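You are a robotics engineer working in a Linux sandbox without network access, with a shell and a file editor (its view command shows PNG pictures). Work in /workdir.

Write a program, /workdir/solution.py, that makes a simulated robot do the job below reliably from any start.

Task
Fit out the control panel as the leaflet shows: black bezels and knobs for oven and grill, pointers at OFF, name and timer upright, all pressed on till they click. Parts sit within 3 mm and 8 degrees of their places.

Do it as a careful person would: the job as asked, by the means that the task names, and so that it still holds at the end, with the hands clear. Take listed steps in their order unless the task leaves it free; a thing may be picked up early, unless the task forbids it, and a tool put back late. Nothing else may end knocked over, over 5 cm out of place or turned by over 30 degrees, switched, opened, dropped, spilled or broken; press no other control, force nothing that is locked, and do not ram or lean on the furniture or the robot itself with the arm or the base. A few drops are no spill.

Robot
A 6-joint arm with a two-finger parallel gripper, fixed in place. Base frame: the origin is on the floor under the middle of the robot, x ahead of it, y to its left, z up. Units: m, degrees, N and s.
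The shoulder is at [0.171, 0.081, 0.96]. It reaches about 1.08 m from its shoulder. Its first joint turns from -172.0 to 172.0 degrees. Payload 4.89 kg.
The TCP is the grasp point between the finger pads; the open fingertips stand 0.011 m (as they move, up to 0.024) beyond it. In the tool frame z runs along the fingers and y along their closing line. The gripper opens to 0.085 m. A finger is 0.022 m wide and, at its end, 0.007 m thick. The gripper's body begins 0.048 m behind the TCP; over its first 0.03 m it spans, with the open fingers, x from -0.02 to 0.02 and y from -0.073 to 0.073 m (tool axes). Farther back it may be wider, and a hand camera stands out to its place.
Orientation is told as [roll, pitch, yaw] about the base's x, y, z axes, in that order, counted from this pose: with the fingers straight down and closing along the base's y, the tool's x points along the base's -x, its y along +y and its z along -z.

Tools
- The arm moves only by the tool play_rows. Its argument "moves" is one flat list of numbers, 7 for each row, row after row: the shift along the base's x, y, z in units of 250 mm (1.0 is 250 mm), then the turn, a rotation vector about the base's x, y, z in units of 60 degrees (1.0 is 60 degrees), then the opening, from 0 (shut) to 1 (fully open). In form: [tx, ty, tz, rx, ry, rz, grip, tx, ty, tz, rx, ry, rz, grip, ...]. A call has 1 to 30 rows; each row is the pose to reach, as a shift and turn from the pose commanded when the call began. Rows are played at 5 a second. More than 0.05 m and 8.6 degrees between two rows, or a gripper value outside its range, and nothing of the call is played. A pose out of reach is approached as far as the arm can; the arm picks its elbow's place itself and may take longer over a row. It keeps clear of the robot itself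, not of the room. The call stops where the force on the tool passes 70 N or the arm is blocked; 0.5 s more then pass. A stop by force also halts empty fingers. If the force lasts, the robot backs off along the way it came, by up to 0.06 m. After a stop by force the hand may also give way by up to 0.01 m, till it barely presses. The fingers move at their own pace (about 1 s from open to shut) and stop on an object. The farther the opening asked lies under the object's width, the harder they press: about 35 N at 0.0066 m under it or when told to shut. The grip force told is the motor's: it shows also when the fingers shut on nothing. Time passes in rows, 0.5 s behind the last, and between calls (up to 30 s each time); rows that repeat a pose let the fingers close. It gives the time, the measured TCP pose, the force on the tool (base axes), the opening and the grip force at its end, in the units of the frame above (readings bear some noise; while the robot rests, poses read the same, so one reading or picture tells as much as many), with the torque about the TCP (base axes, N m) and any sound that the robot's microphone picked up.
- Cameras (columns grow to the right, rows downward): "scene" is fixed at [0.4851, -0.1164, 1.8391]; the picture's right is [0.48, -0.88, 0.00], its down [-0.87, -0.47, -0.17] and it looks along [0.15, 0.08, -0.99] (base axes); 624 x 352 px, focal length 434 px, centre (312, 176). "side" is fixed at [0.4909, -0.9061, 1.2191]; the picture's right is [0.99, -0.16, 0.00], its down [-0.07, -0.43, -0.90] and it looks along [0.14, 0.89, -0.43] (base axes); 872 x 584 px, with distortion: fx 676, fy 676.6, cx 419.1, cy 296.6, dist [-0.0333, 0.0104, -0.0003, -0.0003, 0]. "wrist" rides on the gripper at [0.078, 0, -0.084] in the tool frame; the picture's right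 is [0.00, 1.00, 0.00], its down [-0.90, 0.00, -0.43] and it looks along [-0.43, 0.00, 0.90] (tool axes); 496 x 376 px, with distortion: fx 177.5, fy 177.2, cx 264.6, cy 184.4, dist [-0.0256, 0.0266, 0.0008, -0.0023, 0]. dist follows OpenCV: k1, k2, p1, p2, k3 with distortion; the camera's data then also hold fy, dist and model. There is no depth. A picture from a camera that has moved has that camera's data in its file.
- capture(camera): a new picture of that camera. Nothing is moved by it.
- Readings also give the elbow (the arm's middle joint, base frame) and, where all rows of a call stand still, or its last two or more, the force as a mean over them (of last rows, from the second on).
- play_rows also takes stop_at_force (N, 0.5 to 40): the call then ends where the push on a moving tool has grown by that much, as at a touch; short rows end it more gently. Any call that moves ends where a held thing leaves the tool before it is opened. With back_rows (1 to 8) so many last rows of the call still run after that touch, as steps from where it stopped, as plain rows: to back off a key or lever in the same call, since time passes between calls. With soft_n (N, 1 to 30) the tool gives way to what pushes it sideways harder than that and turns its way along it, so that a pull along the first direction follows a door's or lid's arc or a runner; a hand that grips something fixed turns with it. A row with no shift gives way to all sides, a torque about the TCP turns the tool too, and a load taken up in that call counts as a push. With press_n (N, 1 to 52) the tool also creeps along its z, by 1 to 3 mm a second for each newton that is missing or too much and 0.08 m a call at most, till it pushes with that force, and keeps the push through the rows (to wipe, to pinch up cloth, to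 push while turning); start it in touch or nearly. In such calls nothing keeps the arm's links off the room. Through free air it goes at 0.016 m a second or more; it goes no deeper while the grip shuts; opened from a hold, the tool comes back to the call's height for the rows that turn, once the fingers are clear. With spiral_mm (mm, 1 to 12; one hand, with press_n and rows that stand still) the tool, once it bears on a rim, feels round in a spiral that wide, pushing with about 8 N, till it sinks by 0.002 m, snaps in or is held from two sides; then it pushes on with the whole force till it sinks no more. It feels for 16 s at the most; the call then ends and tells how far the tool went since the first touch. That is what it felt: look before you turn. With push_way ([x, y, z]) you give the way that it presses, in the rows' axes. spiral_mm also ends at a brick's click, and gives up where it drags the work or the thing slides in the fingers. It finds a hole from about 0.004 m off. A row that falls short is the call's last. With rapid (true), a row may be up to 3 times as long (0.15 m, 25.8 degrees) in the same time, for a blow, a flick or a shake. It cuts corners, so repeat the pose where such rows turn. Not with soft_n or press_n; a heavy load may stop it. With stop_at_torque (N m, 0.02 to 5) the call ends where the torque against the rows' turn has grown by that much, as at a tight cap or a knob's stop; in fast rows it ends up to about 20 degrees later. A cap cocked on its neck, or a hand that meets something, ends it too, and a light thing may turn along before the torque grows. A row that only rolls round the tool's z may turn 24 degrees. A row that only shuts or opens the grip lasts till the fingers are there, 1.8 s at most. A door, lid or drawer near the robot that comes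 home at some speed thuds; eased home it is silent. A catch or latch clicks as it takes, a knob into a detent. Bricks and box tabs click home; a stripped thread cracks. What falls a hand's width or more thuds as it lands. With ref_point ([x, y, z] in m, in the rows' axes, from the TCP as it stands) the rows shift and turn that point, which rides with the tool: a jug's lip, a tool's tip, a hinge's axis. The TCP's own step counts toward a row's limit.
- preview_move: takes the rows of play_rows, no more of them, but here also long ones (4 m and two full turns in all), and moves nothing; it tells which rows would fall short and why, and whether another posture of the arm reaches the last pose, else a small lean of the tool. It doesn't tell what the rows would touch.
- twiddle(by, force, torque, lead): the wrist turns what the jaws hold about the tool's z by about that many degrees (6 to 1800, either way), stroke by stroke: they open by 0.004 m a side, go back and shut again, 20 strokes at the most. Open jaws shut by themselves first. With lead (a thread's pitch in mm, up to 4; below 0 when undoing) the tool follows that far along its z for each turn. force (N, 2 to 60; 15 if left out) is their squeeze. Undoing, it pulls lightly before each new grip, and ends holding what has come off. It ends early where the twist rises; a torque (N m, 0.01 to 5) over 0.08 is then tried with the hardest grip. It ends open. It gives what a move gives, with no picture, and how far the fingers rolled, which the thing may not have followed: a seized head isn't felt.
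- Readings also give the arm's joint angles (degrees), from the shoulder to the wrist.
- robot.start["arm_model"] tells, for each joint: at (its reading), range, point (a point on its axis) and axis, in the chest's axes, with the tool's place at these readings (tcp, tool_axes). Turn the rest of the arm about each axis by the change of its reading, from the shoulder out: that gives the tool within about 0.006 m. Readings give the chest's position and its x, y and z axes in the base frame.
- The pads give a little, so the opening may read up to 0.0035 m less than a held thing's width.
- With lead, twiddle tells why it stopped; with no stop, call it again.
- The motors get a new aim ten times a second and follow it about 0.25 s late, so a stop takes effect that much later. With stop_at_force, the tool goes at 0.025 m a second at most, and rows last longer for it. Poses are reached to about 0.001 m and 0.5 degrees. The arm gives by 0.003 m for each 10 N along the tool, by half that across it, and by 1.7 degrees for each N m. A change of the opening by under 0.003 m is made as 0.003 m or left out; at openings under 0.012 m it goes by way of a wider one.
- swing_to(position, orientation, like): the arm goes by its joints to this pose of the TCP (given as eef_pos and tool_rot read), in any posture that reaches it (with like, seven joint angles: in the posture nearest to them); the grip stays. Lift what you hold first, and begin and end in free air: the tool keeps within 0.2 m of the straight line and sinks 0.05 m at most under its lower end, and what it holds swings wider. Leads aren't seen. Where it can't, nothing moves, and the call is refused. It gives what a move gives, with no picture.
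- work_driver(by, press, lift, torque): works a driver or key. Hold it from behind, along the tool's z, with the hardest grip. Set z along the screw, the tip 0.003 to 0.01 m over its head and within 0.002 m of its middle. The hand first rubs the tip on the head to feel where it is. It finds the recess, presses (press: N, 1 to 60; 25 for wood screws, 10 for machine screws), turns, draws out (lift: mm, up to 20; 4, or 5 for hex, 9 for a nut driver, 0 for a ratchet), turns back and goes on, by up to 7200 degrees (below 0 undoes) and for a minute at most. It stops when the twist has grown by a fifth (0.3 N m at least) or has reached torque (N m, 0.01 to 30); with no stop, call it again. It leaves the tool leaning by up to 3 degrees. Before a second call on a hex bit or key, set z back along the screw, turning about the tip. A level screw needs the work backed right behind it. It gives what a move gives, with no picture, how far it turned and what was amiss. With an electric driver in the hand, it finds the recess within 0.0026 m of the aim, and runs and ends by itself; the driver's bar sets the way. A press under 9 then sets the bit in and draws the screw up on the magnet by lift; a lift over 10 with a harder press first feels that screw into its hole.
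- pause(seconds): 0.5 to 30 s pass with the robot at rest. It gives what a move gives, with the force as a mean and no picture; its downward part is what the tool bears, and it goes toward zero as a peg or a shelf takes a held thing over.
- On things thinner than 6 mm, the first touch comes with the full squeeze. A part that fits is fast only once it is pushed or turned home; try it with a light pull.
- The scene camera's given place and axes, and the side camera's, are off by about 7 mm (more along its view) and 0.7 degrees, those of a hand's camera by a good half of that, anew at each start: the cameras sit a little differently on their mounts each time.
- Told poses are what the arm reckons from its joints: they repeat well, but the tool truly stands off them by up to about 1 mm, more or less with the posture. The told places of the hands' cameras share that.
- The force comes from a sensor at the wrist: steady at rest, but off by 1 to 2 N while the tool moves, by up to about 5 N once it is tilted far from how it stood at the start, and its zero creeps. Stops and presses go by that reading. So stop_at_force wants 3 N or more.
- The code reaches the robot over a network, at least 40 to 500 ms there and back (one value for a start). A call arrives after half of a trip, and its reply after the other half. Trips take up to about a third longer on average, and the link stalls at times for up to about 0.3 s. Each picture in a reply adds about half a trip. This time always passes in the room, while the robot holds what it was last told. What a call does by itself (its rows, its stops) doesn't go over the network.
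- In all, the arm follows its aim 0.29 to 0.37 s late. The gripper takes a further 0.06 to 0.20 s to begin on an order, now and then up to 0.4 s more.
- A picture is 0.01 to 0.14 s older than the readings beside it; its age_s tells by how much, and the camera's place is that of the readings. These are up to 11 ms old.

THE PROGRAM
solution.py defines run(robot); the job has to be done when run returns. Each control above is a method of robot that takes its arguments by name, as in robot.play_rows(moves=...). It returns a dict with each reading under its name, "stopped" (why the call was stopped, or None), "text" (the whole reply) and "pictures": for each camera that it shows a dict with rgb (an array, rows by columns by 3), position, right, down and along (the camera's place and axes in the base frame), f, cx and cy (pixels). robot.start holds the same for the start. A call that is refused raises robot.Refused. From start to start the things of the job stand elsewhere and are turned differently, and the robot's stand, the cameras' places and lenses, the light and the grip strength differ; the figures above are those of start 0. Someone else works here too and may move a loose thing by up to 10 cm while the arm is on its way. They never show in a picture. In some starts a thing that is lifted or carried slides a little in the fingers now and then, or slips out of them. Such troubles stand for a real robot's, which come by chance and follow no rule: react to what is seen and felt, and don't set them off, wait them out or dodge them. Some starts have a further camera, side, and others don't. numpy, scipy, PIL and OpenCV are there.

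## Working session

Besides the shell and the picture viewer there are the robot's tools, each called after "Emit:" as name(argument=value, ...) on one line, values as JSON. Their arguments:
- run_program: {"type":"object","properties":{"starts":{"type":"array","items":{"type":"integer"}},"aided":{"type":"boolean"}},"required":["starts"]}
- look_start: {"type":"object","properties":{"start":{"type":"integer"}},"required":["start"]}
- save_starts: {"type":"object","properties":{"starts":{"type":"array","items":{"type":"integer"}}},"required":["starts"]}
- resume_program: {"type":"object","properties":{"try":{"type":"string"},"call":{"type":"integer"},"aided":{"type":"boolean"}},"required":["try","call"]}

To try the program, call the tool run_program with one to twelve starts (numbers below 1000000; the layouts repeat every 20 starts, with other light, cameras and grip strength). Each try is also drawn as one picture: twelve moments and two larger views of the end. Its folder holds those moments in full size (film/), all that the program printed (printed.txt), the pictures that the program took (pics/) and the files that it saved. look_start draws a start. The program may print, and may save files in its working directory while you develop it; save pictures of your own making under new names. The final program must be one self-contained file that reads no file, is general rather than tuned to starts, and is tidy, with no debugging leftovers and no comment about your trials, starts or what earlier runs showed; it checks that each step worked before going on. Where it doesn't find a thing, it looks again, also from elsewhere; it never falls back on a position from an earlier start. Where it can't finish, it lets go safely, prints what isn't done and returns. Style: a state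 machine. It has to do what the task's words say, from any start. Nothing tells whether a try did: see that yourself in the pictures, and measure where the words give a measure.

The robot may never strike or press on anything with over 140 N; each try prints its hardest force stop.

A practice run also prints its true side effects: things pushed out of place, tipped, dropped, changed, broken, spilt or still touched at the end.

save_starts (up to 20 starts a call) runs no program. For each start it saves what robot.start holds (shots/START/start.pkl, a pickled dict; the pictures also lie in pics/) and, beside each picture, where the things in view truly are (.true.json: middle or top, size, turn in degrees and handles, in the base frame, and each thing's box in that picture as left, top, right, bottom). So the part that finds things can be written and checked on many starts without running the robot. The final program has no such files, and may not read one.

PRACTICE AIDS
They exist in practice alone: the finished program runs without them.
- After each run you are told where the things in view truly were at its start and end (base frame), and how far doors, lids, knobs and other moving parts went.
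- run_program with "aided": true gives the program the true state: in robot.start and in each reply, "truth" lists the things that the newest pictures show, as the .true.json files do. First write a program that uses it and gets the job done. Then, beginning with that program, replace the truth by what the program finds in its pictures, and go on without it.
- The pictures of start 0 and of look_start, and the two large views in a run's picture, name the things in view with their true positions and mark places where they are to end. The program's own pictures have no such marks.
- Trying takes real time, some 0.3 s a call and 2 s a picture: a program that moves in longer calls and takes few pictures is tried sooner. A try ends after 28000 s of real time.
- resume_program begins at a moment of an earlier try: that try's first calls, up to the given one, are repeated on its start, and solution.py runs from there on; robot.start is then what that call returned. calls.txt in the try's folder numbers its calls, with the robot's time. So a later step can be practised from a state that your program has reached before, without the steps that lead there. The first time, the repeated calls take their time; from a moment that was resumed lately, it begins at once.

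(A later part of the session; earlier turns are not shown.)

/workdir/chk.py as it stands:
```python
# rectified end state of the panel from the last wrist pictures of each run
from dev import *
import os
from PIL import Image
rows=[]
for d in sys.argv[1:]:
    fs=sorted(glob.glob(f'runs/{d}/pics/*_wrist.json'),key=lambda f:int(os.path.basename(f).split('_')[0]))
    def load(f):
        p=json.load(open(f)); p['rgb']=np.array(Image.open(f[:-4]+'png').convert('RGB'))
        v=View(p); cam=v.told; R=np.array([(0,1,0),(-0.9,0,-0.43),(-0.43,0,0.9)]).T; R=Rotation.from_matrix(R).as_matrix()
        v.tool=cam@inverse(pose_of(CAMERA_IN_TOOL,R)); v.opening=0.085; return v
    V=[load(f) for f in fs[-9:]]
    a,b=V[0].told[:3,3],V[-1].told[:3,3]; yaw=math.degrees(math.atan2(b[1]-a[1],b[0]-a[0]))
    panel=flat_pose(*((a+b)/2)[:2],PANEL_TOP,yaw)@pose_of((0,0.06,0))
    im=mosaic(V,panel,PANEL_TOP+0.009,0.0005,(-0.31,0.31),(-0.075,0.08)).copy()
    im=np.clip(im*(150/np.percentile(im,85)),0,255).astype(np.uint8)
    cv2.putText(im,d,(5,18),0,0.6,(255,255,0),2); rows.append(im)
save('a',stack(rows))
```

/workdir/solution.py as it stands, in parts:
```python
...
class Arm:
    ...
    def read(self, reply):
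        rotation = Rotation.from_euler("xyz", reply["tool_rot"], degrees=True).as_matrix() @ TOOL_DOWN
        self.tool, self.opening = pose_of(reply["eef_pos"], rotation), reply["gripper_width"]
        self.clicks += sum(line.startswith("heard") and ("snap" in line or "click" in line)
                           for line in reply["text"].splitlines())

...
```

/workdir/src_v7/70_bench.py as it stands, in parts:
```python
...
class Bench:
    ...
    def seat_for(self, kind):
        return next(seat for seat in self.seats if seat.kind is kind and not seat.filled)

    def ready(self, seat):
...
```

```bash
cd /workdir; cat src/55_search.py
```

```text
# ---------------------------------------------------------------- finding the parts

@dataclass(eq=False)
class Part:
    """A part as it was found: how well its colours and edges agree with the pictures, and what else is known."""

    kind: Kind
    pose: np.ndarray
    colour: float = 0.0
    edges: float = 0.0
    score: float = 0.0
    level: bool = False     # it lies in one of its rests
    legible: bool = True    # its lettering or its chamfer showed which way round it lies
    first_view: int = 0     # it has been in this place since that picture
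    failures: int = 0

    @property
    def middle(self):
        return apply(self.pose, self.kind.middle)

    @property
    def convincing(self):
        clear = self.colour > 0.15 and self.edges > 0.15 + 4 * self.kind.radius and self.colour + self.edges > 0.55
        return clear and self.score > 0.25 * self.kind.radius ** 2

    def may_be(self, kind):
        """Whether it is of a kind or could be: a lamp that stands on its cap hides its colour."""
        return kind is self.kind or {kind, self.kind} == {RED_LAMP, ORANGE_LAMP} and self.pose[2, 2] < -0.9


def shapes_of(parts):
    return [(part.kind, part.pose) for part in parts]


def fitted(closeup, kind, poses, **options):
    """The best of the parts that these poses settle into."""
    poses = np.array([closeup.align(kind, pose, **options) for pose in poses])
    return max((Part(kind, *values) for values in zip(poses, *closeup.match(kind, poses))), key=lambda part: part.score)


def ground_heights(things, grid):
    """Heights of the things under the points of a level grid."""
    eye = (grid[0, 0] + grid[-1, -1]) / 2 + 100 * UP
    return np.maximum(eye[2] - 100 * render(things, eye, grid - eye)[0], TABLE_TOP)


def ground_under(things, point):
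    """Height of the first surface met on the way down from just over a point."""
    start = point + 0.012 * UP
    return start[2] - min(shape.cast(apply(inverse(pose), start), -pose[2:3, :3])[0][0] for shape, pose in things)


def differ(kind, a, b):
    """About how far the points of a part lie apart between two poses, leaving aside turns that don't show."""
    points = kind.corners if kind.twins else kind.middle + np.outer((-1, 1), UP) * kind.radius
    return min(np.linalg.norm(apply(a @ twin, points) - apply(b, points), axis=1).max()
               for twin in kind.twins or [np.eye(4)])


def spun_level(pose):
    """A round part's pose turned about its own axis so that its x is level and its y points upward."""
    x = np.cross(UP, pose[:3, 2])
    x = unit(x) if np.linalg.norm(x) > 1e-6 else pose[:3, 0]
    return pose_of(pose[:3, 3], np.column_stack([x, np.cross(pose[:3, 2], x), pose[:3, 2]]))


def settled(closeup, part, fixtures):
    """The part in one of its rests on the ground under it, if the pictures bear that out."""
    kind, ground = part.kind, ground_under(fixtures, part.middle)
    rotation = (part.pose if kind.twins else spun_level(part.pose))[:3, :3]
    poses = []
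    for up in unit(np.array(sorted({*kind.rests, FACE_UP, FACE_DOWN}), float)):
        tilt = angle_between(rotation @ up, UP)
        if tilt < 45:
            poses += kind.resting(turn(np.cross(rotation @ up, UP), tilt) @ rotation)
    poses = [shifted(pose, (*part.middle[:2], ground)) for pose in poses]
    poses = [pose for pose in poses if abs(apply(pose, kind.middle)[2] - part.middle[2]) < 4 * MM]
    level = fitted(closeup, kind, poses, freedom=np.eye(6)[[0, 1, 5]]) if poses else None
    if level and level.score > 0.88 * part.score and level.edges > 0.88 * part.edges:
        return replace(level, level=True, legible=part.legible)
    return part


@cache
def face_pattern(kind, step):
    """The lettering of a part as a picture whose rows run along its y."""
    half = (kind.corners.max(0)[:2] - 3.5 * MM) / step
    pattern = np.zeros(2 * np.round(half[::-1]).astype(int) + 1, np.float32)
    for text, left, right, bottom, top, shade in kind.lettering:
        drawn = cv2.putText(np.zeros((120, 900), np.uint8), text, (10, 90), cv2.FONT_HERSHEY_SIMPLEX, 2.5, 255, 8)
        x, y, width, height = cv2.boundingRect(drawn)
        (x0, y0), (x1, y1) = np.round(np.array([(left, bottom), (right, top)]) * MM / step + half + 0.5).astype(int)
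        letters = cv2.resize(drawn[y:y + height, x:x + width][::-1], (x1 - x0, y1 - y0), interpolation=cv2.INTER_AREA)
        pattern[y0:y1, x0:x1] = shade * np.float32(letters)
    return cv2.GaussianBlur(pattern, (0, 0), 0.7 * MM / step)


def lettering_match(views, kind, pose, step=0.4 * MM):
    """How well the face of a part in this pose shows its lettering, or None where no view sees that face."""
    pattern = face_pattern(kind, step)
    face = pose @ pose_of((0, 0, kind.corners[:, 2].max()))
    grid = plane_grid(face, *(np.array(pattern.shape[::-1]) // 2 + 4) * step, step)
    matches, weights = [], []
    for view in views:
        ray = view.camera[:3, 3] - face[:3, 3]
        colours, seen = view.sample(grid)
        if seen.mean() > 0.95 and unit(ray) @ face[:3, 2] > 0.25:
            matches.append(cv2.matchTemplate(np.float32(colours[..., :2]).sum(-1), pattern, cv2.TM_CCOEFF_NORMED).max())
            weights.append(unit(ray) @ face[:3, 2] / (ray @ ray))
    return np.average(matches, weights=weights) if matches else None


def read_lettering(views, part):
    """The part turned the way its lettering shows; a face that can't be seen counts for more than a blank one."""
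    kind = part.kind
    poses = [part.pose @ twin for twin in kind.twins]
    matches = [lettering_match(views, kind, pose) for pose in poses]
    second, best = np.argsort([0.27 if match is None else match for match in matches])[-2:]
    legible = (matches[best] or 0) > max(0.4, (matches[second] or 0) + 0.08)
    return replace(part, pose=poses[best], legible=legible)


def right_way_round(views, closeup, part, guess):
    """The part with its face where its lettering or chamfer shows it; with neither, where it is thought to be."""
    kind = part.kind
    if kind.face_cue == "lettering":
        part = read_lettering(views, part)
        return replace(fitted(closeup, kind, [part.pose]), legible=part.legible)
    if kind.face_cue == "chamfer":
        down, up = (fitted(closeup, kind, [pose]) for pose in kind.both_ways(part.pose))
        return replace(down if down.edges > 1.06 * up.edges else up, legible=up.pose[2, 2] > 0.4)
    if kind.face_cue == "click":
        facing = guess.pose[:3, 2] if guess and guess.kind is kind else UP
        return replace(part, pose=max(kind.both_ways(part.pose), key=lambda pose: pose[:3, 2] @ facing))
    return part


def identify(views, spot, kinds, fixtures, others, felt, guess=None):
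    """The part that best accounts for what shows at a spot, or None."""
    views = best_views(views, spot, fixtures)
    if len(views) < 3:
        return None
    closeup = Closeup(views, spot, 0.085, fixtures + shapes_of(others), felt)
    rough = []
    for kind in kinds:
        step, reach = max(3 * MM, kind.radius / 6), kind.radius * 0.8 + 6 * MM
        grid = plane_grid(pose_of(spot), reach, reach, step)
        near = np.linalg.norm(grid - spot, axis=-1) < reach + MM
        heights = ground_heights(fixtures, grid)
        usual, lowest = cv2.blur(heights, (3, 3)), cv2.erode(heights, np.ones((5, 5), np.uint8))
        places = [np.column_stack([grid[some][:, :2], level[some]])
                  for level, some in ((usual, near), (lowest, near & (lowest < usual - 0.008)))]
        poses, scores = closeup.scan(kind, np.vstack(places))
        seeds = []
        for pose in poses[np.argsort(-closeup.match(kind, poses)[2])]:
            if len(seeds) < 8 and all(differ(kind, pose, seed) > 0.6 * kind.radius for seed in seeds):
                seeds.append(pose)
        rough.append((scores.max(), kind, seeds))
    enough = max(0, 0.45 * max(score for score, _, _ in rough))
    parts = [fitted(closeup, kind, closeup.climb(kind, seeds)) for score, kind, seeds in rough if score > enough]
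    if guess:
        parts.append(fitted(closeup, guess.kind, [guess.pose]))
    part = max((part for part in parts if part.convincing), key=lambda part: part.score, default=None)
    return part and settled(closeup, right_way_round(views, closeup, part, guess), fixtures)


def unexplained(views, grid, things, felt):
    """Evidence for each material of the parts at the points of a grid, from the views that look down on them."""
    total, count = np.zeros(grid.shape[:2] + (WOOD,), np.float32), np.full(grid.shape[:2] + (1,), 1e-6, np.float32)
    for view in views:
        rays = grid - view.camera[:3, 3]
        colours, seen = view.sample(grid)
        weights = np.maximum(-unit(rays)[..., 2] - 0.6, 0) ** 3 * seen
        some = weights > 0
        if some.any():
            ground = render(things, view.camera[:3, 3], rays)[1]
            total[some] += part_evidence(np.float32(colours[some]), ground[some], felt).clip(0) * weights[some, None]
            count[..., 0] += weights
    return total / count


def find_parts(views, grid, kinds, fixtures, others, felt):
    """The parts of these kinds that show over a grid on the table, beside the fixtures and the other parts."""
    step = np.linalg.norm(grid[0, 1] - grid[0, 0])
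    known = fixtures + shapes_of(others)
    evidence = np.max([unexplained(views, grid + rise * UP, known, felt) for rise in (0.012, 0.028, 0.046)], 0)
    evidence = cv2.GaussianBlur(evidence, (0, 0), 2.5 * MM / step) - cv2.GaussianBlur(evidence, (0, 0), 20 * MM / step)
    evidence[..., [RED, ORANGE]] *= 1.5
    parts, misses = [], 0
    while evidence.max() > 0.15 and misses < 80:
        cell = np.unravel_index(evidence.argmax(), evidence.shape)[:2]
        spot, here = grid[cell].copy(), evidence[cell].copy()
        evidence[np.linalg.norm((grid - spot)[..., :2], axis=-1) < 10 * MM] = 0
        spot[2] = ground_heights(fixtures, plane_grid(pose_of(spot), 8 * MM, 8 * MM, 8 * MM)).min() + 0.012
        candidates = [kind for kind in kinds if max(here[solid.material] for solid in kind.solids) > 0.4 * here.max()]
        part = identify(views, spot, candidates, fixtures, others + parts, felt) if candidates else None
        if part and not part.level:
            part = identify(views, part.middle, kinds, fixtures, others + parts, felt, guess=part)
        if part is None:
            misses += 1
            continue
        parts.append(part)
        covered = np.uint8(ground_heights(shapes_of([part]), grid) > TABLE_TOP)
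        evidence[cv2.dilate(covered, np.ones((2 * round(6 * MM / step) + 1,) * 2, np.uint8)) > 0] = 0
    return parts
```

```bash
cd /workdir; cat src/60_grasps.py
```

```text
# ---------------------------------------------------------------- room for the hand

# Behind the fingers, in the tool frame: the camera, the plug opposite it and the gripper's body.
HAND_BACK = [np.array([(x, y, z) for x, z in ((87, -80), (99, -103), (74, -113), (62, -92)) for y in (-16, 16)]) * MM,
             block(22, 30, -115, -80, x=-41), lathed((38, -80), (45, -170), sides=8)]
WRIST_BALL = 0.065 * np.array([(0, 0, -1), (0.8, 0, -0.6), (-0.8, 0, -0.6), (0, 0.8, -0.6), (0, -0.8, -0.6)])
STEEPEST_LEAN = 60


def along_edges(solids, spacing):
    """Points along the edges of convex pieces."""
    points = np.vstack([np.linspace(start, end, math.ceil(np.linalg.norm(end - start) / spacing) + 1)
                        for solid in solids for start, end, *_ in Solid(solid).edges])
    return np.unique(points.round(5), axis=0)


@cache
def hand_probes(opening, width):
    """Points on the hand: the pads' corners shut to `width`; the fingers, open and shut; everything behind them."""
    solids, pads = hand_solids(opening), along_edges(hand_solids(width)[:2], 4 * MM)
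    tips, fingers = pads[pads[:, 2] > pads[:, 2].max() - MM], along_edges(solids[:4], 4 * MM)
    corners = tips[(np.abs(tips[:, 0]) > PAD_HALF_WIDTH - MM) & (np.abs(tips[:, 1]) < width / 2 + MM)]
    return corners, np.vstack([tips, fingers[fingers[:, 2] > -0.012]]), along_edges(solids[4:] + HAND_BACK, 0.025)


class Terrain:
    """The heights of everything on the table, grown sideways by each of MARGINS, and the tool poses that failed."""

    MARGINS = (1, 2, 4, 7)

    def __init__(self, panel, things, mishaps=()):
        grid = np.float32(plane_grid(panel @ pose_of((0, -0.08, 0)), 0.66, 0.34, MM))
        heights = ground_heights([thing for thing in things if thing[0] is not TABLE], grid)
        self.panel, self.mishaps, self.size = panel, mishaps, heights.shape
        self.to_cells = np.diag([1 / MM, 1 / MM, 1, 1]) @ inverse(flat_pose(*grid[0, 0, :2], 0, yaw_of(panel)))
        self.levels = [cv2.dilate(heights, cv2.getStructuringElement(cv2.MORPH_ELLIPSE, (2 * r + 1,) * 2)).ravel()
                       for r in self.MARGINS]
        self.surface = np.dstack([grid[::3, ::3, :2], heights[::3, ::3]]).astype(float)

    def room(self, poses, points, levels):
        """For each level and pose: by how much the lowest of these points, riding with the pose, clears it."""
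        rows, columns = self.size
        found = [np.zeros((len(levels), 0))]
        for first in range(0, len(poses), 2000):
            matrices = np.float32(self.to_cells @ poses[first:first + 2000])
            x, y, z = np.moveaxis(matrices[:, :3, :3] @ np.float32(points.T) + matrices[:, :3, 3:], 1, 0)
            cells = np.clip(y + 0.5, 0, rows - 1).astype(np.int32) * columns
            cells += np.clip(x + 0.5, 0, columns - 1).astype(np.int32)
            found.append([(z - self.levels[level].take(cells)).min(1) for level in levels])
        return np.hstack(found)

    def wrist_room(self, tools):
        """For each tool pose: by how much the joints of the wrist clear everything."""
        return self.room(pose_of(posture(tools)[2].reshape(-1, 3)), WRIST_BALL, [3]).reshape(-1, 3).min(1)

    def free_spots(self, near, radius, count):
        """Middles of open, level patches on the trays or the table, well away from its front edge."""
        x, y, _ = np.moveaxis(apply(inverse(self.panel), self.surface), -1, 0)
        on_felt = np.abs(self.surface[..., 2] - TRAY_TOP) < 0.5 * MM
        on_table = (self.surface[..., 2] < TABLE_TOP + 0.5 * MM) & (np.abs(x) < 0.53) & (np.abs(y + 0.12) < 0.15)
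        room = sum(cv2.distanceTransform(np.uint8(mask), cv2.DIST_L2, 5) for mask in (on_felt, on_table)) * 3 * MM
        far = np.linalg.norm((self.surface - SHOULDER)[..., :2], axis=-1) - 0.75
        merit = np.minimum(room, radius + 0.03) + 0.015 * on_felt - 0.04 * np.linalg.norm(self.surface - near, axis=-1)
        merit = np.where(room > radius + 6 * MM, merit - 0.2 * np.maximum(far, 0), -np.inf)
        spots = []
        while len(spots) < count and merit.max() > -np.inf:
            spots.append(self.surface[np.unravel_index(merit.argmax(), merit.shape)])
            merit[np.linalg.norm(self.surface - spots[-1], axis=-1) < 0.1] = -np.inf
        return spots


def backing(tools):
    """The steepest direction in which the open hand leaves what is between its pads."""
    closing = tools[..., :3, 1]
    return unit(UP - closing * closing[..., 2:])


def hand_costs(terrain, tools, width, openings):
    """What it costs to have the hand at each pose round a thing this wide (inf if it can't be there),
    for each of some openings."""
    costs = np.full((len(openings), len(tools)), np.inf)
    live = np.flatnonzero(-tools[:, 2, 2] > math.cos(math.radians(STEEPEST_LEAN)))
    live = live[terrain.room(tools[live], hand_probes(width, width)[0], [0])[0] > 0.5 * MM]
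    live = live[reachable(tools[live], 20) & reachable(shifted(tools[live], 0.05 * UP), 14)]
    live = live[terrain.wrist_room(tools[live]) > 0.01]
    for costs_here, opening in zip(costs, openings):
        _, fingers, back = hand_probes(opening, width)
        room = terrain.room(tools[live], fingers, range(4))
        some, room = live[room[0] > 0.5 * MM], room[:, room[0] > 0.5 * MM]
        here = tools[some]
        behind = terrain.room(here, back, [3])[0]
        slanted = np.abs(here[:, 2, 1]) > 0.1
        on_the_way = terrain.room(shifted(here[slanted], 0.02 * backing(here[slanted])), fingers, [1])[0]
        behind[slanted] = np.where(on_the_way > MM, behind[slanted], 0)
        cost = (0.5 * MM > room[1:]).T @ (0.9, 0.4, 0.1) + 0.2 * (room[0] < 1.2 * MM) + 0.5 * (behind < 0.012)
        cost += (np.arccos(np.minimum(-here[:, 2, 2], 1)) / 0.9) ** 2 + 3 * here[:, 2, 1] ** 2
        cost += 0.04 * np.abs(posture(here)[0][:, 3])
        for mishap in terrain.mishaps:
            alike = (here[:, :3, 2] @ mishap[:3, 2] > 0.98) & (np.abs(here[:, :3, 1] @ mishap[:3, 1]) > 0.95)
            cost += 0.6 * alike * (np.linalg.norm((here - mishap)[:, :3, 3], axis=1) < 0.02)
        costs_here[some] = np.where(behind > 4 * MM, cost, np.inf)
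    return costs


# ---------------------------------------------------------------- grasps and plans

GOOD_ENOUGH, REGRASP_COST = 4.5, 1.0


@lru_cache(90)
def grasps_for(kind, pinch):
    """Tool poses in the part's frame that take it by a pinch, and how poor a hold each of them gives."""
    low, high, width = np.array(pinch.low) * MM, np.array(pinch.high) * MM, pinch.width * MM
    counts = np.minimum(np.round((high - low) / (0.5 * MM)), 24).astype(int) + 1
    patch = np.stack(np.meshgrid(*map(np.linspace, low, high, counts)), -1).reshape(-1, 3)
    centre, reach = (low + high) / 2, max(10.5 * MM, np.linalg.norm(high - low) / 4)
    x, z = (a.reshape(-1, 1) for a in np.meshgrid(np.linspace(-reach, reach, 7), np.arange(-7, 15, 1.25) * MM))
    poses, costs = [], []
    for side in (1, -1):
        for angle in np.arange(0, 360, 15 if pinch.rough else 7.5):
            rotation = turn(pinch.axis, angle) @ frame_along(side * pinch.axis)[:, [1, 2, 0]]
            touch, skin = (patch - centre) @ rotation, (kind.edge_points[0] - centre) @ rotation
            bite = np.minimum(PAD_HALF_WIDTH - np.abs(touch[:, 0] - x), z - touch[:, 2])
            held = bite > 0.7 * MM
            count = np.maximum(held.sum(1, keepdims=True), 1)
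            middle = held @ touch / count
            spread = np.sqrt(12 * np.maximum(held @ touch ** 2 / count - middle ** 2, 0).sum(1))
            lever = np.linalg.norm((middle - (kind.middle - centre) @ rotation)[:, ::2], axis=1)
            wider = np.abs(skin[:, 1]) > width / 2 + (0.02 if pinch.rough else 1.2 * MM)
            in_the_way = np.where(wider, (np.abs(skin[:, 0] - x) < 0.012) & (skin[:, 2] < z + MM),
                                  (np.abs(skin[:, 0] - x) < 0.022) & (skin[:, 2] < z - 0.036))
            good = (spread > 2.5 * MM) & (bite.max(1) > 2.5 * MM) & ~in_the_way.any(1)
            offsets = np.column_stack([x, 0 * x, z - fingertip(width)])[good]
            poses.append(pose_of(centre + offsets @ rotation.T, rotation))
            costs.append(3 * MM / spread[good] + 4 * MM / bite.max(1)[good] + 40 * lever[good] + pinch.handicap)
    return np.concatenate(poses), np.concatenate(costs)


def all_grasps(kind, pinches):
    """The grasps by several pinches: their (pinch, number), their tool poses and their holds."""
    labels = [(pinch, number) for pinch in pinches for number in range(len(grasps_for(kind, pinch)[1]))]
    return labels, *(np.concatenate(column) for column in zip(*(grasps_for(kind, pinch) for pinch in pinches)))


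def variants(kind, pose):
    """The poses in which a part is as good as in this one."""
    if kind.twins:
        return pose @ [twin for twin in kind.twins if twin[2, 2] > 0 and (twin[0, 0] > 0 or not kind.lettering)]
    return spun_level(pose) @ np.array([flat_pose(0, 0, 0, spin) for spin in range(0, 360, 15)])


@dataclass
class Stop:
    """Where the part is at one end of a move, and how wide the fingers open there."""

    pose: np.ndarray
    opening: float
    seated: bool = False


class Station:
    """A place where a part may be taken or left, and for each grasp by some pinches the cheapest way to be there."""

    SLACKS, SLACK_COSTS = np.array([12, 8, 5]) * MM, np.array([0, 0.15, 0.5])

    def __init__(self, terrain, kind, pinches, poses, extra_costs=0.0, seated=False):
        self.poses, self.seated = poses, seated
        costs, choices, openings = [], [], []
        for pinch in pinches:
            grasps, width = grasps_for(kind, pinch)[0], pinch.width * MM
            options = np.minimum(width + self.SLACKS, FULL_OPENING)
            steep = -poses[:, 2, :3] @ grasps[:, :3, 2].T > math.cos(math.radians(STEEPEST_LEAN))
            which, grasp = np.nonzero(steep & (not (seated and pinch.rough)))
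            cost = np.full((len(options), len(poses), len(grasps)), np.inf, np.float32)
            cost[:, which, grasp] = hand_costs(terrain, poses[which] @ grasps[grasp], width, options)
            cost = (cost + self.SLACK_COSTS[:, None, None] + np.reshape(extra_costs, (-1, 1))).reshape(-1, len(grasps))
            option, choice = np.divmod(cost.argmin(0), len(poses))
            costs.append(cost.min(0)), choices.append(choice), openings.append(options[option])
        self.costs, self.choices, self.openings = map(np.concatenate, (costs, choices, openings))

    def stop(self, grasp):
        return Stop(self.poses[self.choices[grasp]], self.openings[grasp], self.seated)


@dataclass
class Plan:
    """One move of a part, by one of the grasps of a pinch: to its seat, or to a rest from which it gets there."""

    pinch: Pinch
    number: int
    grasp: np.ndarray
    start: Stop
    goal: Stop
    cost: float
    reach_in: float = 0.0  # how far the fingers then go on under the panel's edge to fetch the part

    @property
    def tool(self):
        return self.start.pose @ self.grasp


def rest_stations(terrain, kind, pinches, near, ups=None):
    """Stations in the open, for the part lying squarely on one of its faces or with one of these directions up."""
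    stations = []
    for spot in terrain.free_spots(near, kind.radius, 2):
        for up in np.array(ups or [up for up in kind.rests if np.count_nonzero(up) == 1], float):
            rotations = [turn(UP, yaw) @ frame_along(up).T for yaw in range(0, 360, 30)]
            poses = shifted(np.array([kind.resting(rotation)[0] for rotation in rotations]), spot)
            groups = poses[:, None] if kind.twins or up[2] == 0 else [poses]
            stations += [Station(terrain, kind, pinches, group) for group in groups]
    return stations


def plan_move(terrain, part, seat, direct=True):
    """The first move of the cheapest way to get a part to its seat, or None."""
    kind, pinches = part.kind, part.kind.pinches
    labels, grasps, holds = all_grasps(kind, pinches)
    start = Station(terrain, kind, pinches, variants(kind, part.pose))
    seats, rises = variants(kind, seat), np.array([0, 2, 4, 5.5]) * MM
    stations = [Station(terrain, kind, pinches, np.concatenate([shifted(seats, rise * UP) for rise in rises]),
                        np.repeat(rises / MM * 0.15, len(seats)), seated=True)]
    totals = [stations[0].costs + holds]
    if not direct or (start.costs + totals[0]).min() > GOOD_ENOUGH:
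        stations += rest_stations(terrain, kind, pinches, part.middle)
        for _ in range(2):
            onward = np.min(totals, 0)
            totals[1:] = [rest.costs + holds + REGRASP_COST + (rest.costs + onward).min() for rest in stations[1:]]
    totals = np.array(totals) + start.costs
    totals[0] += 0 if direct else np.inf
    goal, grasp = np.unravel_index(totals.argmin(), totals.shape)
    if np.isinf(totals[goal, grasp]):
        return plan_rescue(terrain, part)
    return Plan(*labels[grasp], grasps[grasp], start.stop(grasp), stations[goal].stop(grasp), totals[goal, grasp])


def plan_rescue(terrain, part):
    """A move into the open by a rough pinch across the whole part, from whichever side there is room,
    that turns it as far as may be toward the nearest of its rests; or None."""
    kind, inward, pinches = part.kind, terrain.panel[:3, 1], []
    pose = part.pose if kind.twins else spun_level(part.pose)
    rest = max(unit(np.array(kind.rests, float)), key=pose[2, :3].dot)
    for angle in range(0, 180, 5):
        axis = turn(UP, angle)[:, 0] @ pose[:3, :3]
        extent = (kind.corners - kind.middle) @ axis / MM
        centre = kind.middle / MM + axis * (extent.min() + extent.max()) / 2
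        pinches.append(Pinch(axis, min(round(np.ptp(extent)), 80), centre - 2, centre + 2, rough=True))
    labels, grasps, holds = all_grasps(kind, pinches)
    leeway = np.maximum(0.02 * (pose @ grasps)[:, :3, 2] @ inward, 0)
    off_upright = np.arccos(np.clip(-grasps[:, :3, 2] @ rest, -1, 1))
    for depth in np.array([0, 2, 4.5]) * MM:
        start = Station(terrain, kind, pinches, shifted(pose, -depth * inward)[None])
        costs = np.where(leeway >= depth, start.costs + holds + 3 * off_upright, np.inf)
        best = costs.argmin()
        if costs[best] < np.inf:
            plan = Plan(*labels[best], grasps[best], start.stop(best), None, costs[best], depth)
            ups = [turn(plan.pinch.axis, angle) @ pose[2, :3] for angle in range(-105, 106, 15)]
            for up in sorted(ups, key=rest.dot, reverse=True):
                plan.goal = plan_rest(terrain, kind, plan, part.middle, [up])
                if plan.goal:
                    return plan
    return None


def plan_rest(terrain, kind, plan, near, ups=None):
    """Where a part can be put down as the plan holds it, or None."""
    stations = [station for station in rest_stations(terrain, kind, [plan.pinch], near, ups)
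                if station.costs[plan.number] < np.inf]
    return min(stations, key=lambda station: station.costs[plan.number]).stop(plan.number) if stations else None


def plan_press(terrain, kind, seat):
    """The tool pose in which the fingertips lie on a part in its seat, and their opening."""
    top, options = apply(seat, kind.corners[:, 2].max() * UP), []
    for lean in sorted(range(-45, 50, 5), key=abs):
        for yaw in range(0, 360, 90):
            opening = kind.press_openings[yaw % 180 == 0] * MM
            rotation = seat[:3, :3] @ turn(UP, yaw) @ TOOL_DOWN @ turn(Y, lean)
            tip = (-PAD_HALF_WIDTH * np.sign(round(rotation[2, 0], 3)), 0, fingertip(opening))
            tool = pose_of(top - rotation @ tip, rotation)
            cost = hand_costs(terrain, shifted(tool, 2 * MM * UP)[None], opening, [opening])[0, 0]
            options.append((cost, not reachable(tool), tool, opening))
    return min(options, key=lambda option: option[:2])[2:]
```

```bash
cd /workdir; export OMP_NUM_THREADS=1 OPENBLAS_NUM_THREADS=1; python3 - <<'EOF'
p='src/70_bench.py'; s=open(p).read()
old="        return next(seat for seat in self.seats if seat.kind is kind and not seat.filled)\n"
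new="        return min((seat for seat in self.seats if seat.kind is kind), key=lambda seat: seat.filled)\n"
assert old in s; open(p,'w').write(s.replace(old,new))
p='src/30_panel.py'; s=open(p).read(); open(p,'w').write(s.rstrip('\n')+'\n')
EOF
bash build.sh final; awk 'length>120' solution.py; grep -n -i "dev\b\|dev_\|debug\|trial \|TODO\|open(\|pickle\|truth" solution.py; python3 - <<'EOF'
import re
s=open('/workdir/solution.py').read()
print('triple blanks', len(re.findall(r'\n\n\n\n',s)))
for m in re.finditer(r'\n+# -{20,}.*',s): print(m.group(0).count('\n'), m.group(0).strip()[60:])
EOF
grep -n "#" solution.py | grep -v "# ------" | cut -c1-140
```

```text
1947 solution.py
triple blanks 0
3 ------ poses (4 x 4 matrices)
3 ------ arm and hand
2 ------ pictures
3 ------ the panel and the camera's calibration
3 ------ shapes
3 ------ the parts
3 ------ fixtures
3 ------ colours
3 ------ fitting a shape to several pictures
3 ------ finding the parts
3 ------ room for the hand
3 ------ grasps and plans
3 ------ what is known of the table
3 ------ the state machine
298:BUTTON_HOLE, TIMER_POCKET = (105, -39.4), (105, 25.6)  # mm
300:# The white print as (x, y, half width, half height) in the panel's frame: ticks, OFFs, names.
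528:# A part's frame is that of the panel once it is fitted: z out of the panel, y toward OFF and the top of its print.
553:    rough: bool = False  # the part may swivel in it, so it only serves to move the part into the open
570:    rests: list                     # the ways in which it lies still on level ground
571:    other_ups: list                 # further ways of lying that are looked for
572:    twins: list = None              # moves that leave its body as it was; None for any turn about its z
574:    lettering: tuple = ()           # lines on its face: text, left, right, bottom, top (mm), 1 if light, -1 if dark
575:    press_openings: tuple = (0, 0)  # of the fingers that press it home, with the jaws along x and along y
577:    face_cue: str = "shape"         # what tells its face from its back: "shape", "lettering", "chamfer" or "click"
682:# The room behind the panel in which the leaflet leans.
732:# Each material as Gaussians (share, mean, spread) over the tones() of its colours.
956:    level: bool = False     # it lies in one of its rests
957:    legible: bool = True    # its lettering or its chamfer showed which way round it lies
958:    first_view: int = 0     # it has been in this place since that picture
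1154:# Behind the fingers, in the tool frame: the camera, the plug opposite it and the gripper's body.
1346:    reach_in: float = 0.0  # how far the fingers then go on under the panel's edge to fetch the part
1576:# Rows of camera places in the panel's frame: first x, last x, pictures, y, height over the floor, yaw of the hand.
1582:CARRYING_LANE = -0.16  # y in the panel's frame: over the back of the trays
1584:ENTERED = 7.5 * MM  # a part no higher than this over its seat has found its way in
```

```bash
cd /workdir; sed -i '1i\\' src/20_view.py; bash build.sh final; sed -n 203,212p solution.py; md5sum solution.py; cp solution.py final_v1.py
```

```text
1948 solution.py

    def move_fingers(self, opening):
        self.grip = opening
        self.play([self.tool])


# ---------------------------------------------------------------- pictures

class View:
    """A picture with its camera.  Hand pictures share `mount`, the correction of the camera's told place."""
cd8eb3466ab984e2163ab00865549fa8  solution.py
```

Emit:
run_program(starts=[120,121,122,123,124,125])

```text
start 120: the program ran to its end; ended at 1191 s after 565 calls; force stops 0; side effects: none; picture: runs/020_start120/film.png
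truly, at the start (base frame, m): blue control panel middle [0.789, -0.048, 0.77], turned -89.0 degrees; brass bezel middle [0.537, 0.37, 0.754], turned 6.0 degrees; brass bezel middle [0.525, 0.244, 0.756], turned 147.0 degrees; brass bezel middle [0.585, 0.067, 0.756], turned 33.0 degrees; brass bezel middle [0.546, -0.013, 0.756], turned -90.0 degrees; brass bezel middle [0.669, 0.356, 0.753], turned 22.0 degrees; black bezel middle [0.51, 0.157, 0.756], turned 122.0 degrees; black bezel middle [0.624, 0.239, 0.756], turned -90.0 degrees; timer module middle [0.694, -0.289, 0.755], turned 86.0 degrees; brass pointer knob middle [0.567, -0.105, 0.766], turned 36.0 degrees; brass pointer knob middle [0.547, -0.295, 0.766], turned -125.0 degrees; brass pointer knob middle [0.547, -0.378, 0.766], turned -30.0 degrees; brass pointer knob middle [0.641, -0.135, 0.766], turned 36.0 degrees; brass pointer knob middle [0.649, -0.197, 0.766], turned -91.0 degrees; black pointer knob middle [0.547, -0.21, 0.766], turned -55.0 degrees; black pointer knob middle [0.534, -0.438, 0.766], turned -176.0 degrees
truly, at the end (base frame, m): blue control panel middle [0.789, -0.048, 0.77], turned -89.0 degrees; brass bezel middle [0.762, 0.141, 0.782], turned -39.0 degrees; brass bezel middle [0.766, 0.002, 0.782], turned 85.0 degrees; brass bezel middle [0.764, 0.071, 0.782], turned -6.0 degrees; brass bezel middle [0.767, -0.068, 0.782], turned -90.0 degrees; brass bezel middle [0.76, 0.211, 0.782], turned 53.0 degrees; black bezel middle [0.771, -0.238, 0.782], turned 76.0 degrees; black bezel middle [0.773, -0.309, 0.782], turned -131.0 degrees; timer module middle [0.817, -0.153, 0.777], turned -89.0 degrees; brass pointer knob middle [0.764, 0.141, 0.801], turned -89.0 degrees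; brass pointer knob middle [0.769, -0.069, 0.801], turned -89.0 degrees; brass pointer knob middle [0.767, 0.001, 0.801], turned -89.0 degrees; brass pointer knob middle [0.765, 0.071, 0.801], turned -89.0 degrees; brass pointer knob middle [0.762, 0.211, 0.801], turned -89.0 degrees; black pointer knob middle [0.775, -0.309, 0.801], turned -89.0 degrees; black pointer knob middle [0.773, -0.239, 0.801], turned -88.0 degrees

start 121: the program ran to its end; ended at 1155 s after 559 calls; force stops 0; side effects: none; picture: runs/020_start121/film.png
truly, at the start (base frame, m): blue control panel middle [0.839, -0.071, 0.77], turned -88.0 degrees; brass bezel middle [0.596, 0.323, 0.756], turned -90.0 degrees; brass bezel middle [0.596, 0.239, 0.756], turned -90.0 degrees; brass bezel middle [0.596, 0.071, 0.756], turned -90.0 degrees; brass bezel middle [0.611, -0.031, 0.756], turned 70.0 degrees; brass bezel middle [0.674, 0.323, 0.756], turned -90.0 degrees; black bezel middle [0.62, 0.148, 0.756], turned 86.0 degrees; black bezel middle [0.674, 0.239, 0.756], turned -90.0 degrees; timer module middle [0.626, -0.283, 0.763], turned 111.0 degrees; brass pointer knob middle [0.597, -0.127, 0.766], turned -70.0 degrees; brass pointer knob middle [0.548, -0.303, 0.763], turned -84.0 degrees; brass pointer knob middle [0.594, -0.371, 0.766], turned -111.0 degrees; brass pointer knob middle [0.675, -0.127, 0.766], turned -100.0 degrees; brass pointer knob middle [0.699, -0.207, 0.766], turned 69.0 degrees; black pointer knob middle [0.608, -0.207, 0.766], turned -122.0 degrees; black pointer knob middle [0.589, -0.495, 0.766], turned 141.0 degrees
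truly, at the end (base frame, m): blue control panel middle [0.839, -0.071, 0.77], turned -88.0 degrees; brass bezel middle [0.818, -0.092, 0.782], turned -123.0 degrees; brass bezel middle [0.813, 0.048, 0.782], turned -151.0 degrees; brass bezel middle [0.815, -0.021, 0.782], turned -122.0 degrees; brass bezel middle [0.811, 0.118, 0.782], turned 37.0 degrees; brass bezel middle [0.809, 0.189, 0.782], turned -47.0 degrees; black bezel middle [0.823, -0.262, 0.782], turned 48.0 degrees; black bezel middle [0.825, -0.332, 0.782], turned -125.0 degrees; timer module middle [0.867, -0.176, 0.777], turned -88.0 degrees; brass pointer knob middle [0.819, -0.092, 0.801], turned -88.0 degrees; brass pointer knob middle [0.81, 0.188, 0.801], turned -89.0 degrees; brass pointer knob middle [0.817, -0.022, 0.801], turned -88.0 degrees; brass pointer knob middle [0.814, 0.048, 0.801], turned -88.0 degrees; brass pointer knob middle [0.812, 0.118, 0.801], turned -89.0 degrees; black pointer knob middle [0.827, -0.332, 0.801], turned -89.0 degrees; black pointer knob middle [0.824, -0.262, 0.801], turned -88.0 degrees

start 122: the program ran to its end; ended at 1103 s after 522 calls; force stops 0; side effects: none; picture: runs/020_start122/film.png
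truly, at the start (base frame, m): blue control panel middle [0.892, 0.049, 0.77], turned -92.0 degrees; brass bezel middle [0.602, 0.411, 0.755], turned 93.0 degrees; brass bezel middle [0.646, 0.339, 0.756], turned -90.0 degrees; brass bezel middle [0.671, 0.171, 0.756], turned 99.0 degrees; brass bezel middle [0.646, 0.087, 0.756], turned -90.0 degrees; brass bezel middle [0.728, 0.453, 0.756], turned -154.0 degrees; black bezel middle [0.659, 0.254, 0.756], turned -157.0 degrees; black bezel middle [0.724, 0.339, 0.756], turned -90.0 degrees; timer module middle [0.588, -0.397, 0.757], turned 121.0 degrees; brass pointer knob middle [0.665, -0.023, 0.766], turned 103.0 degrees; brass pointer knob middle [0.659, -0.178, 0.766], turned -168.0 degrees; brass pointer knob middle [0.622, -0.312, 0.766], turned 60.0 degrees; brass pointer knob middle [0.725, -0.027, 0.766], turned -100.0 degrees; brass pointer knob middle [0.724, -0.1, 0.766], turned -160.0 degrees; black pointer knob middle [0.647, -0.11, 0.766], turned -55.0 degrees; black pointer knob middle [0.688, -0.414, 0.762], turned 149.0 degrees
truly, at the end (base frame, m): blue control panel middle [0.892, 0.049, 0.77], turned -92.0 degrees; brass bezel middle [0.88, 0.309, 0.782], turned 106.0 degrees; brass bezel middle [0.872, 0.099, 0.782], turned -150.0 degrees; brass bezel middle [0.875, 0.169, 0.782], turned 132.0 degrees; brass bezel middle [0.869, 0.029, 0.782], turned -84.0 degrees; brass bezel middle [0.878, 0.239, 0.782], turned -131.0 degrees; black bezel middle [0.863, -0.141, 0.782], turned 139.0 degrees; black bezel middle [0.86, -0.211, 0.782], turned -118.0 degrees; timer module middle [0.913, -0.057, 0.777], turned -92.0 degrees; brass pointer knob middle [0.881, 0.31, 0.801], turned -92.0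 degrees; brass pointer knob middle [0.873, 0.1, 0.801], turned -92.0 degrees; brass pointer knob middle [0.876, 0.17, 0.801], turned -91.0 degrees; brass pointer knob middle [0.879, 0.24, 0.801], turned -92.0 degrees; brass pointer knob middle [0.871, 0.03, 0.801], turned -91.0 degrees; black pointer knob middle [0.862, -0.21, 0.801], turned -92.0 degrees; black pointer knob middle [0.864, -0.14, 0.801], turned -92.0 degrees

start 123: the program ran to its end; ended at 1226 s after 533 calls; force stops 0; side effects: none; picture: runs/020_start123/film.png
truly, at the start (base frame, m): blue control panel middle [0.838, -0.074, 0.77], turned -89.0 degrees; brass bezel middle [0.617, 0.359, 0.756], turned 179.0 degrees; brass bezel middle [0.604, 0.246, 0.756], turned -92.0 degrees; brass bezel middle [0.597, 0.078, 0.756], turned -92.0 degrees; brass bezel middle [0.602, -0.023, 0.756], turned -69.0 degrees; brass bezel middle [0.695, 0.316, 0.756], turned -75.0 degrees; black bezel middle [0.6, 0.162, 0.756], turned -92.0 degrees; black bezel middle [0.682, 0.243, 0.756], turned -92.0 degrees; timer module middle [0.674, -0.283, 0.763], turned -90.0 degrees; brass pointer knob middle [0.62, -0.133, 0.766], turned -176.0 degrees; brass pointer knob middle [0.569, -0.304, 0.766], turned 61.0 degrees; brass pointer knob middle [0.597, -0.378, 0.766], turned -30.0 degrees; brass pointer knob middle [0.683, -0.095, 0.766], turned 31.0 degrees; brass pointer knob middle [0.674, -0.2, 0.766], turned -160.0 degrees; black pointer knob middle [0.597, -0.21, 0.766], turned -55.0 degrees; black pointer knob middle [0.638, -0.514, 0.762], turned -33.0 degrees
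truly, at the end (base frame, m): blue control panel middle [0.838, -0.074, 0.77], turned -89.0 degrees; brass bezel middle [0.813, 0.117, 0.782], turned 119.0 degrees; brass bezel middle [0.816, -0.094, 0.782], turned -123.0 degrees; brass bezel middle [0.815, -0.023, 0.782], turned -124.0 degrees; brass bezel middle [0.813, 0.046, 0.782], turned -101.0 degrees; brass bezel middle [0.812, 0.185, 0.782], turned -45.0 degrees; black bezel middle [0.819, -0.334, 0.782], turned -132.0 degrees; black bezel middle [0.818, -0.263, 0.782], turned 177.0 degrees; timer module middle [0.864, -0.178, 0.777], turned -89.0 degrees; brass pointer knob middle [0.815, 0.046, 0.801], turned -89.0 degrees; brass pointer knob middle [0.814, 0.116, 0.801], turned -89.0 degrees; brass pointer knob middle [0.816, -0.024, 0.801], turned -89.0 degrees; brass pointer knob middle [0.813, 0.186, 0.801], turned -89.0 degrees; brass pointer knob middle [0.817, -0.094, 0.801], turned -89.0 degrees; black pointer knob middle [0.821, -0.334, 0.801], turned -89.0 degrees; black pointer knob middle [0.82, -0.264, 0.801], turned -89.0 degrees

start 124: the program ran to its end; ended at 1163 s after 557 calls; force stops 0; side effects: none; picture: runs/020_start124/film.png
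truly, at the start (base frame, m): blue control panel middle [0.824, -0.034, 0.77], turned -89.0 degrees; brass bezel middle [0.573, 0.367, 0.755], turned -81.0 degrees; brass bezel middle [0.566, 0.235, 0.756], turned -99.0 degrees; brass bezel middle [0.596, 0.071, 0.756], turned -90.0 degrees; brass bezel middle [0.612, -0.038, 0.756], turned -28.0 degrees; brass bezel middle [0.708, 0.358, 0.754], turned -34.0 degrees; black bezel middle [0.596, 0.155, 0.756], turned -90.0 degrees; black bezel middle [0.674, 0.239, 0.756], turned -90.0 degrees; timer module middle [0.674, -0.283, 0.763], turned -90.0 degrees; brass pointer knob middle [0.597, -0.126, 0.766], turned -70.0 degrees; brass pointer knob middle [0.597, -0.295, 0.766], turned -125.0 degrees; brass pointer knob middle [0.597, -0.378, 0.766], turned -30.0 degrees; brass pointer knob middle [0.675, -0.127, 0.766], turned -100.0 degrees; brass pointer knob middle [0.674, -0.2, 0.766], turned -160.0 degrees; black pointer knob middle [0.597, -0.21, 0.766], turned -55.0 degrees; black pointer knob middle [0.597, -0.463, 0.766], turned -110.0 degrees
truly, at the end (base frame, m): blue control panel middle [0.824, -0.034, 0.77], turned -89.0 degrees; brass bezel middle [0.798, 0.155, 0.782], turned -110.0 degrees; brass bezel middle [0.801, 0.015, 0.782], turned -157.0 degrees; brass bezel middle [0.802, -0.055, 0.782], turned -100.0 degrees; brass bezel middle [0.799, 0.085, 0.782], turned -49.0 degrees; brass bezel middle [0.796, 0.224, 0.782], turned -29.0 degrees; black bezel middle [0.808, -0.295, 0.782], turned -128.0 degrees; black bezel middle [0.806, -0.225, 0.782], turned -148.0 degrees; timer module middle [0.852, -0.139, 0.777], turned -89.0 degrees; brass pointer knob middle [0.797, 0.225, 0.801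], turned -89.0 degrees; brass pointer knob middle [0.802, 0.015, 0.801], turned -89.0 degrees; brass pointer knob middle [0.801, 0.085, 0.801], turned -88.0 degrees; brass pointer knob middle [0.799, 0.155, 0.801], turned -89.0 degrees; brass pointer knob middle [0.804, -0.055, 0.801], turned -88.0 degrees; black pointer knob middle [0.81, -0.295, 0.801], turned -89.0 degrees; black pointer knob middle [0.808, -0.225, 0.801], turned -89.0 degrees

start 125: the program ran to its end; ended at 1170 s after 583 calls; force stops 0; side effects: none; picture: runs/020_start125/film.png
truly, at the start (base frame, m): blue control panel middle [0.94, -0.173, 0.77], turned -92.0 degrees; brass bezel middle [0.655, 0.218, 0.756], turned 23.0 degrees; brass bezel middle [0.656, 0.123, 0.756], turned 70.0 degrees; brass bezel middle [0.691, -0.034, 0.756], turned -89.0 degrees; brass bezel middle [0.693, -0.118, 0.756], turned -89.0 degrees; brass bezel middle [0.75, 0.237, 0.756], turned 43.0 degrees; black bezel middle [0.689, 0.05, 0.756], turned -89.0 degrees; black bezel middle [0.765, 0.136, 0.756], turned -89.0 degrees; timer module middle [0.774, -0.383, 0.763], turned -90.0 degrees; brass pointer knob middle [0.692, -0.212, 0.766], turned 92.0 degrees; brass pointer knob middle [0.697, -0.396, 0.766], turned -125.0 degrees; brass pointer knob middle [0.685, -0.529, 0.766], turned 139.0 degrees; brass pointer knob middle [0.775, -0.227, 0.766], turned -100.0 degrees; brass pointer knob middle [0.774, -0.3, 0.766], turned -160.0 degrees; black pointer knob middle [0.697, -0.31, 0.766], turned -55.0 degrees; black pointer knob middle [0.684, -0.614, 0.762], turned 2.0 degrees
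truly, at the end (base frame, m): blue control panel middle [0.938, -0.173, 0.77], turned -92.0 degrees; brass bezel middle [0.917, -0.122, 0.782], turned -36.0 degrees; brass bezel middle [0.922, 0.017, 0.782], turned 28.0 degrees; brass bezel middle [0.915, -0.192, 0.782], turned -92.0 degrees; brass bezel middle [0.92, -0.053, 0.782], turned -115.0 degrees; brass bezel middle [0.924, 0.088, 0.782], turned -4.0 degrees; black bezel middle [0.908, -0.431, 0.782], turned -112.0 degrees; black bezel middle [0.91, -0.362, 0.782], turned -75.0 degrees; timer module middle [0.96, -0.278, 0.777], turned -92.0 degrees; brass pointer knob middle [0.923, 0.018, 0.801], turned -92.0 degrees; brass pointer knob middle [0.925, 0.088, 0.801], turned -92.0 degrees; brass pointer knob middle [0.921, -0.052, 0.801], turned -92.0 degrees; brass pointer knob middle [0.919, -0.122, 0.801], turned -92.0 degrees; brass pointer knob middle [0.917, -0.192, 0.801], turned -93.0 degrees; black pointer knob middle [0.909, -0.432, 0.801], turned -92.0 degrees; black pointer knob middle [0.911, -0.362, 0.801], turned -93.0 degrees
```

```bash
cd /workdir; export OMP_NUM_THREADS=1 OPENBLAS_NUM_THREADS=1; ls runs/020_start120; cat runs/020_start12?/printed.txt; python3 chk.py 020_start120 020_start121 020_start122; cp v/a.png v/a1.png; python3 chk.py 020_start123 020_start124 020_start125; cp v/a.png v/a2.png
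```

```text
calls.txt
film
film.png
pics
printed.txt
solution.py
```

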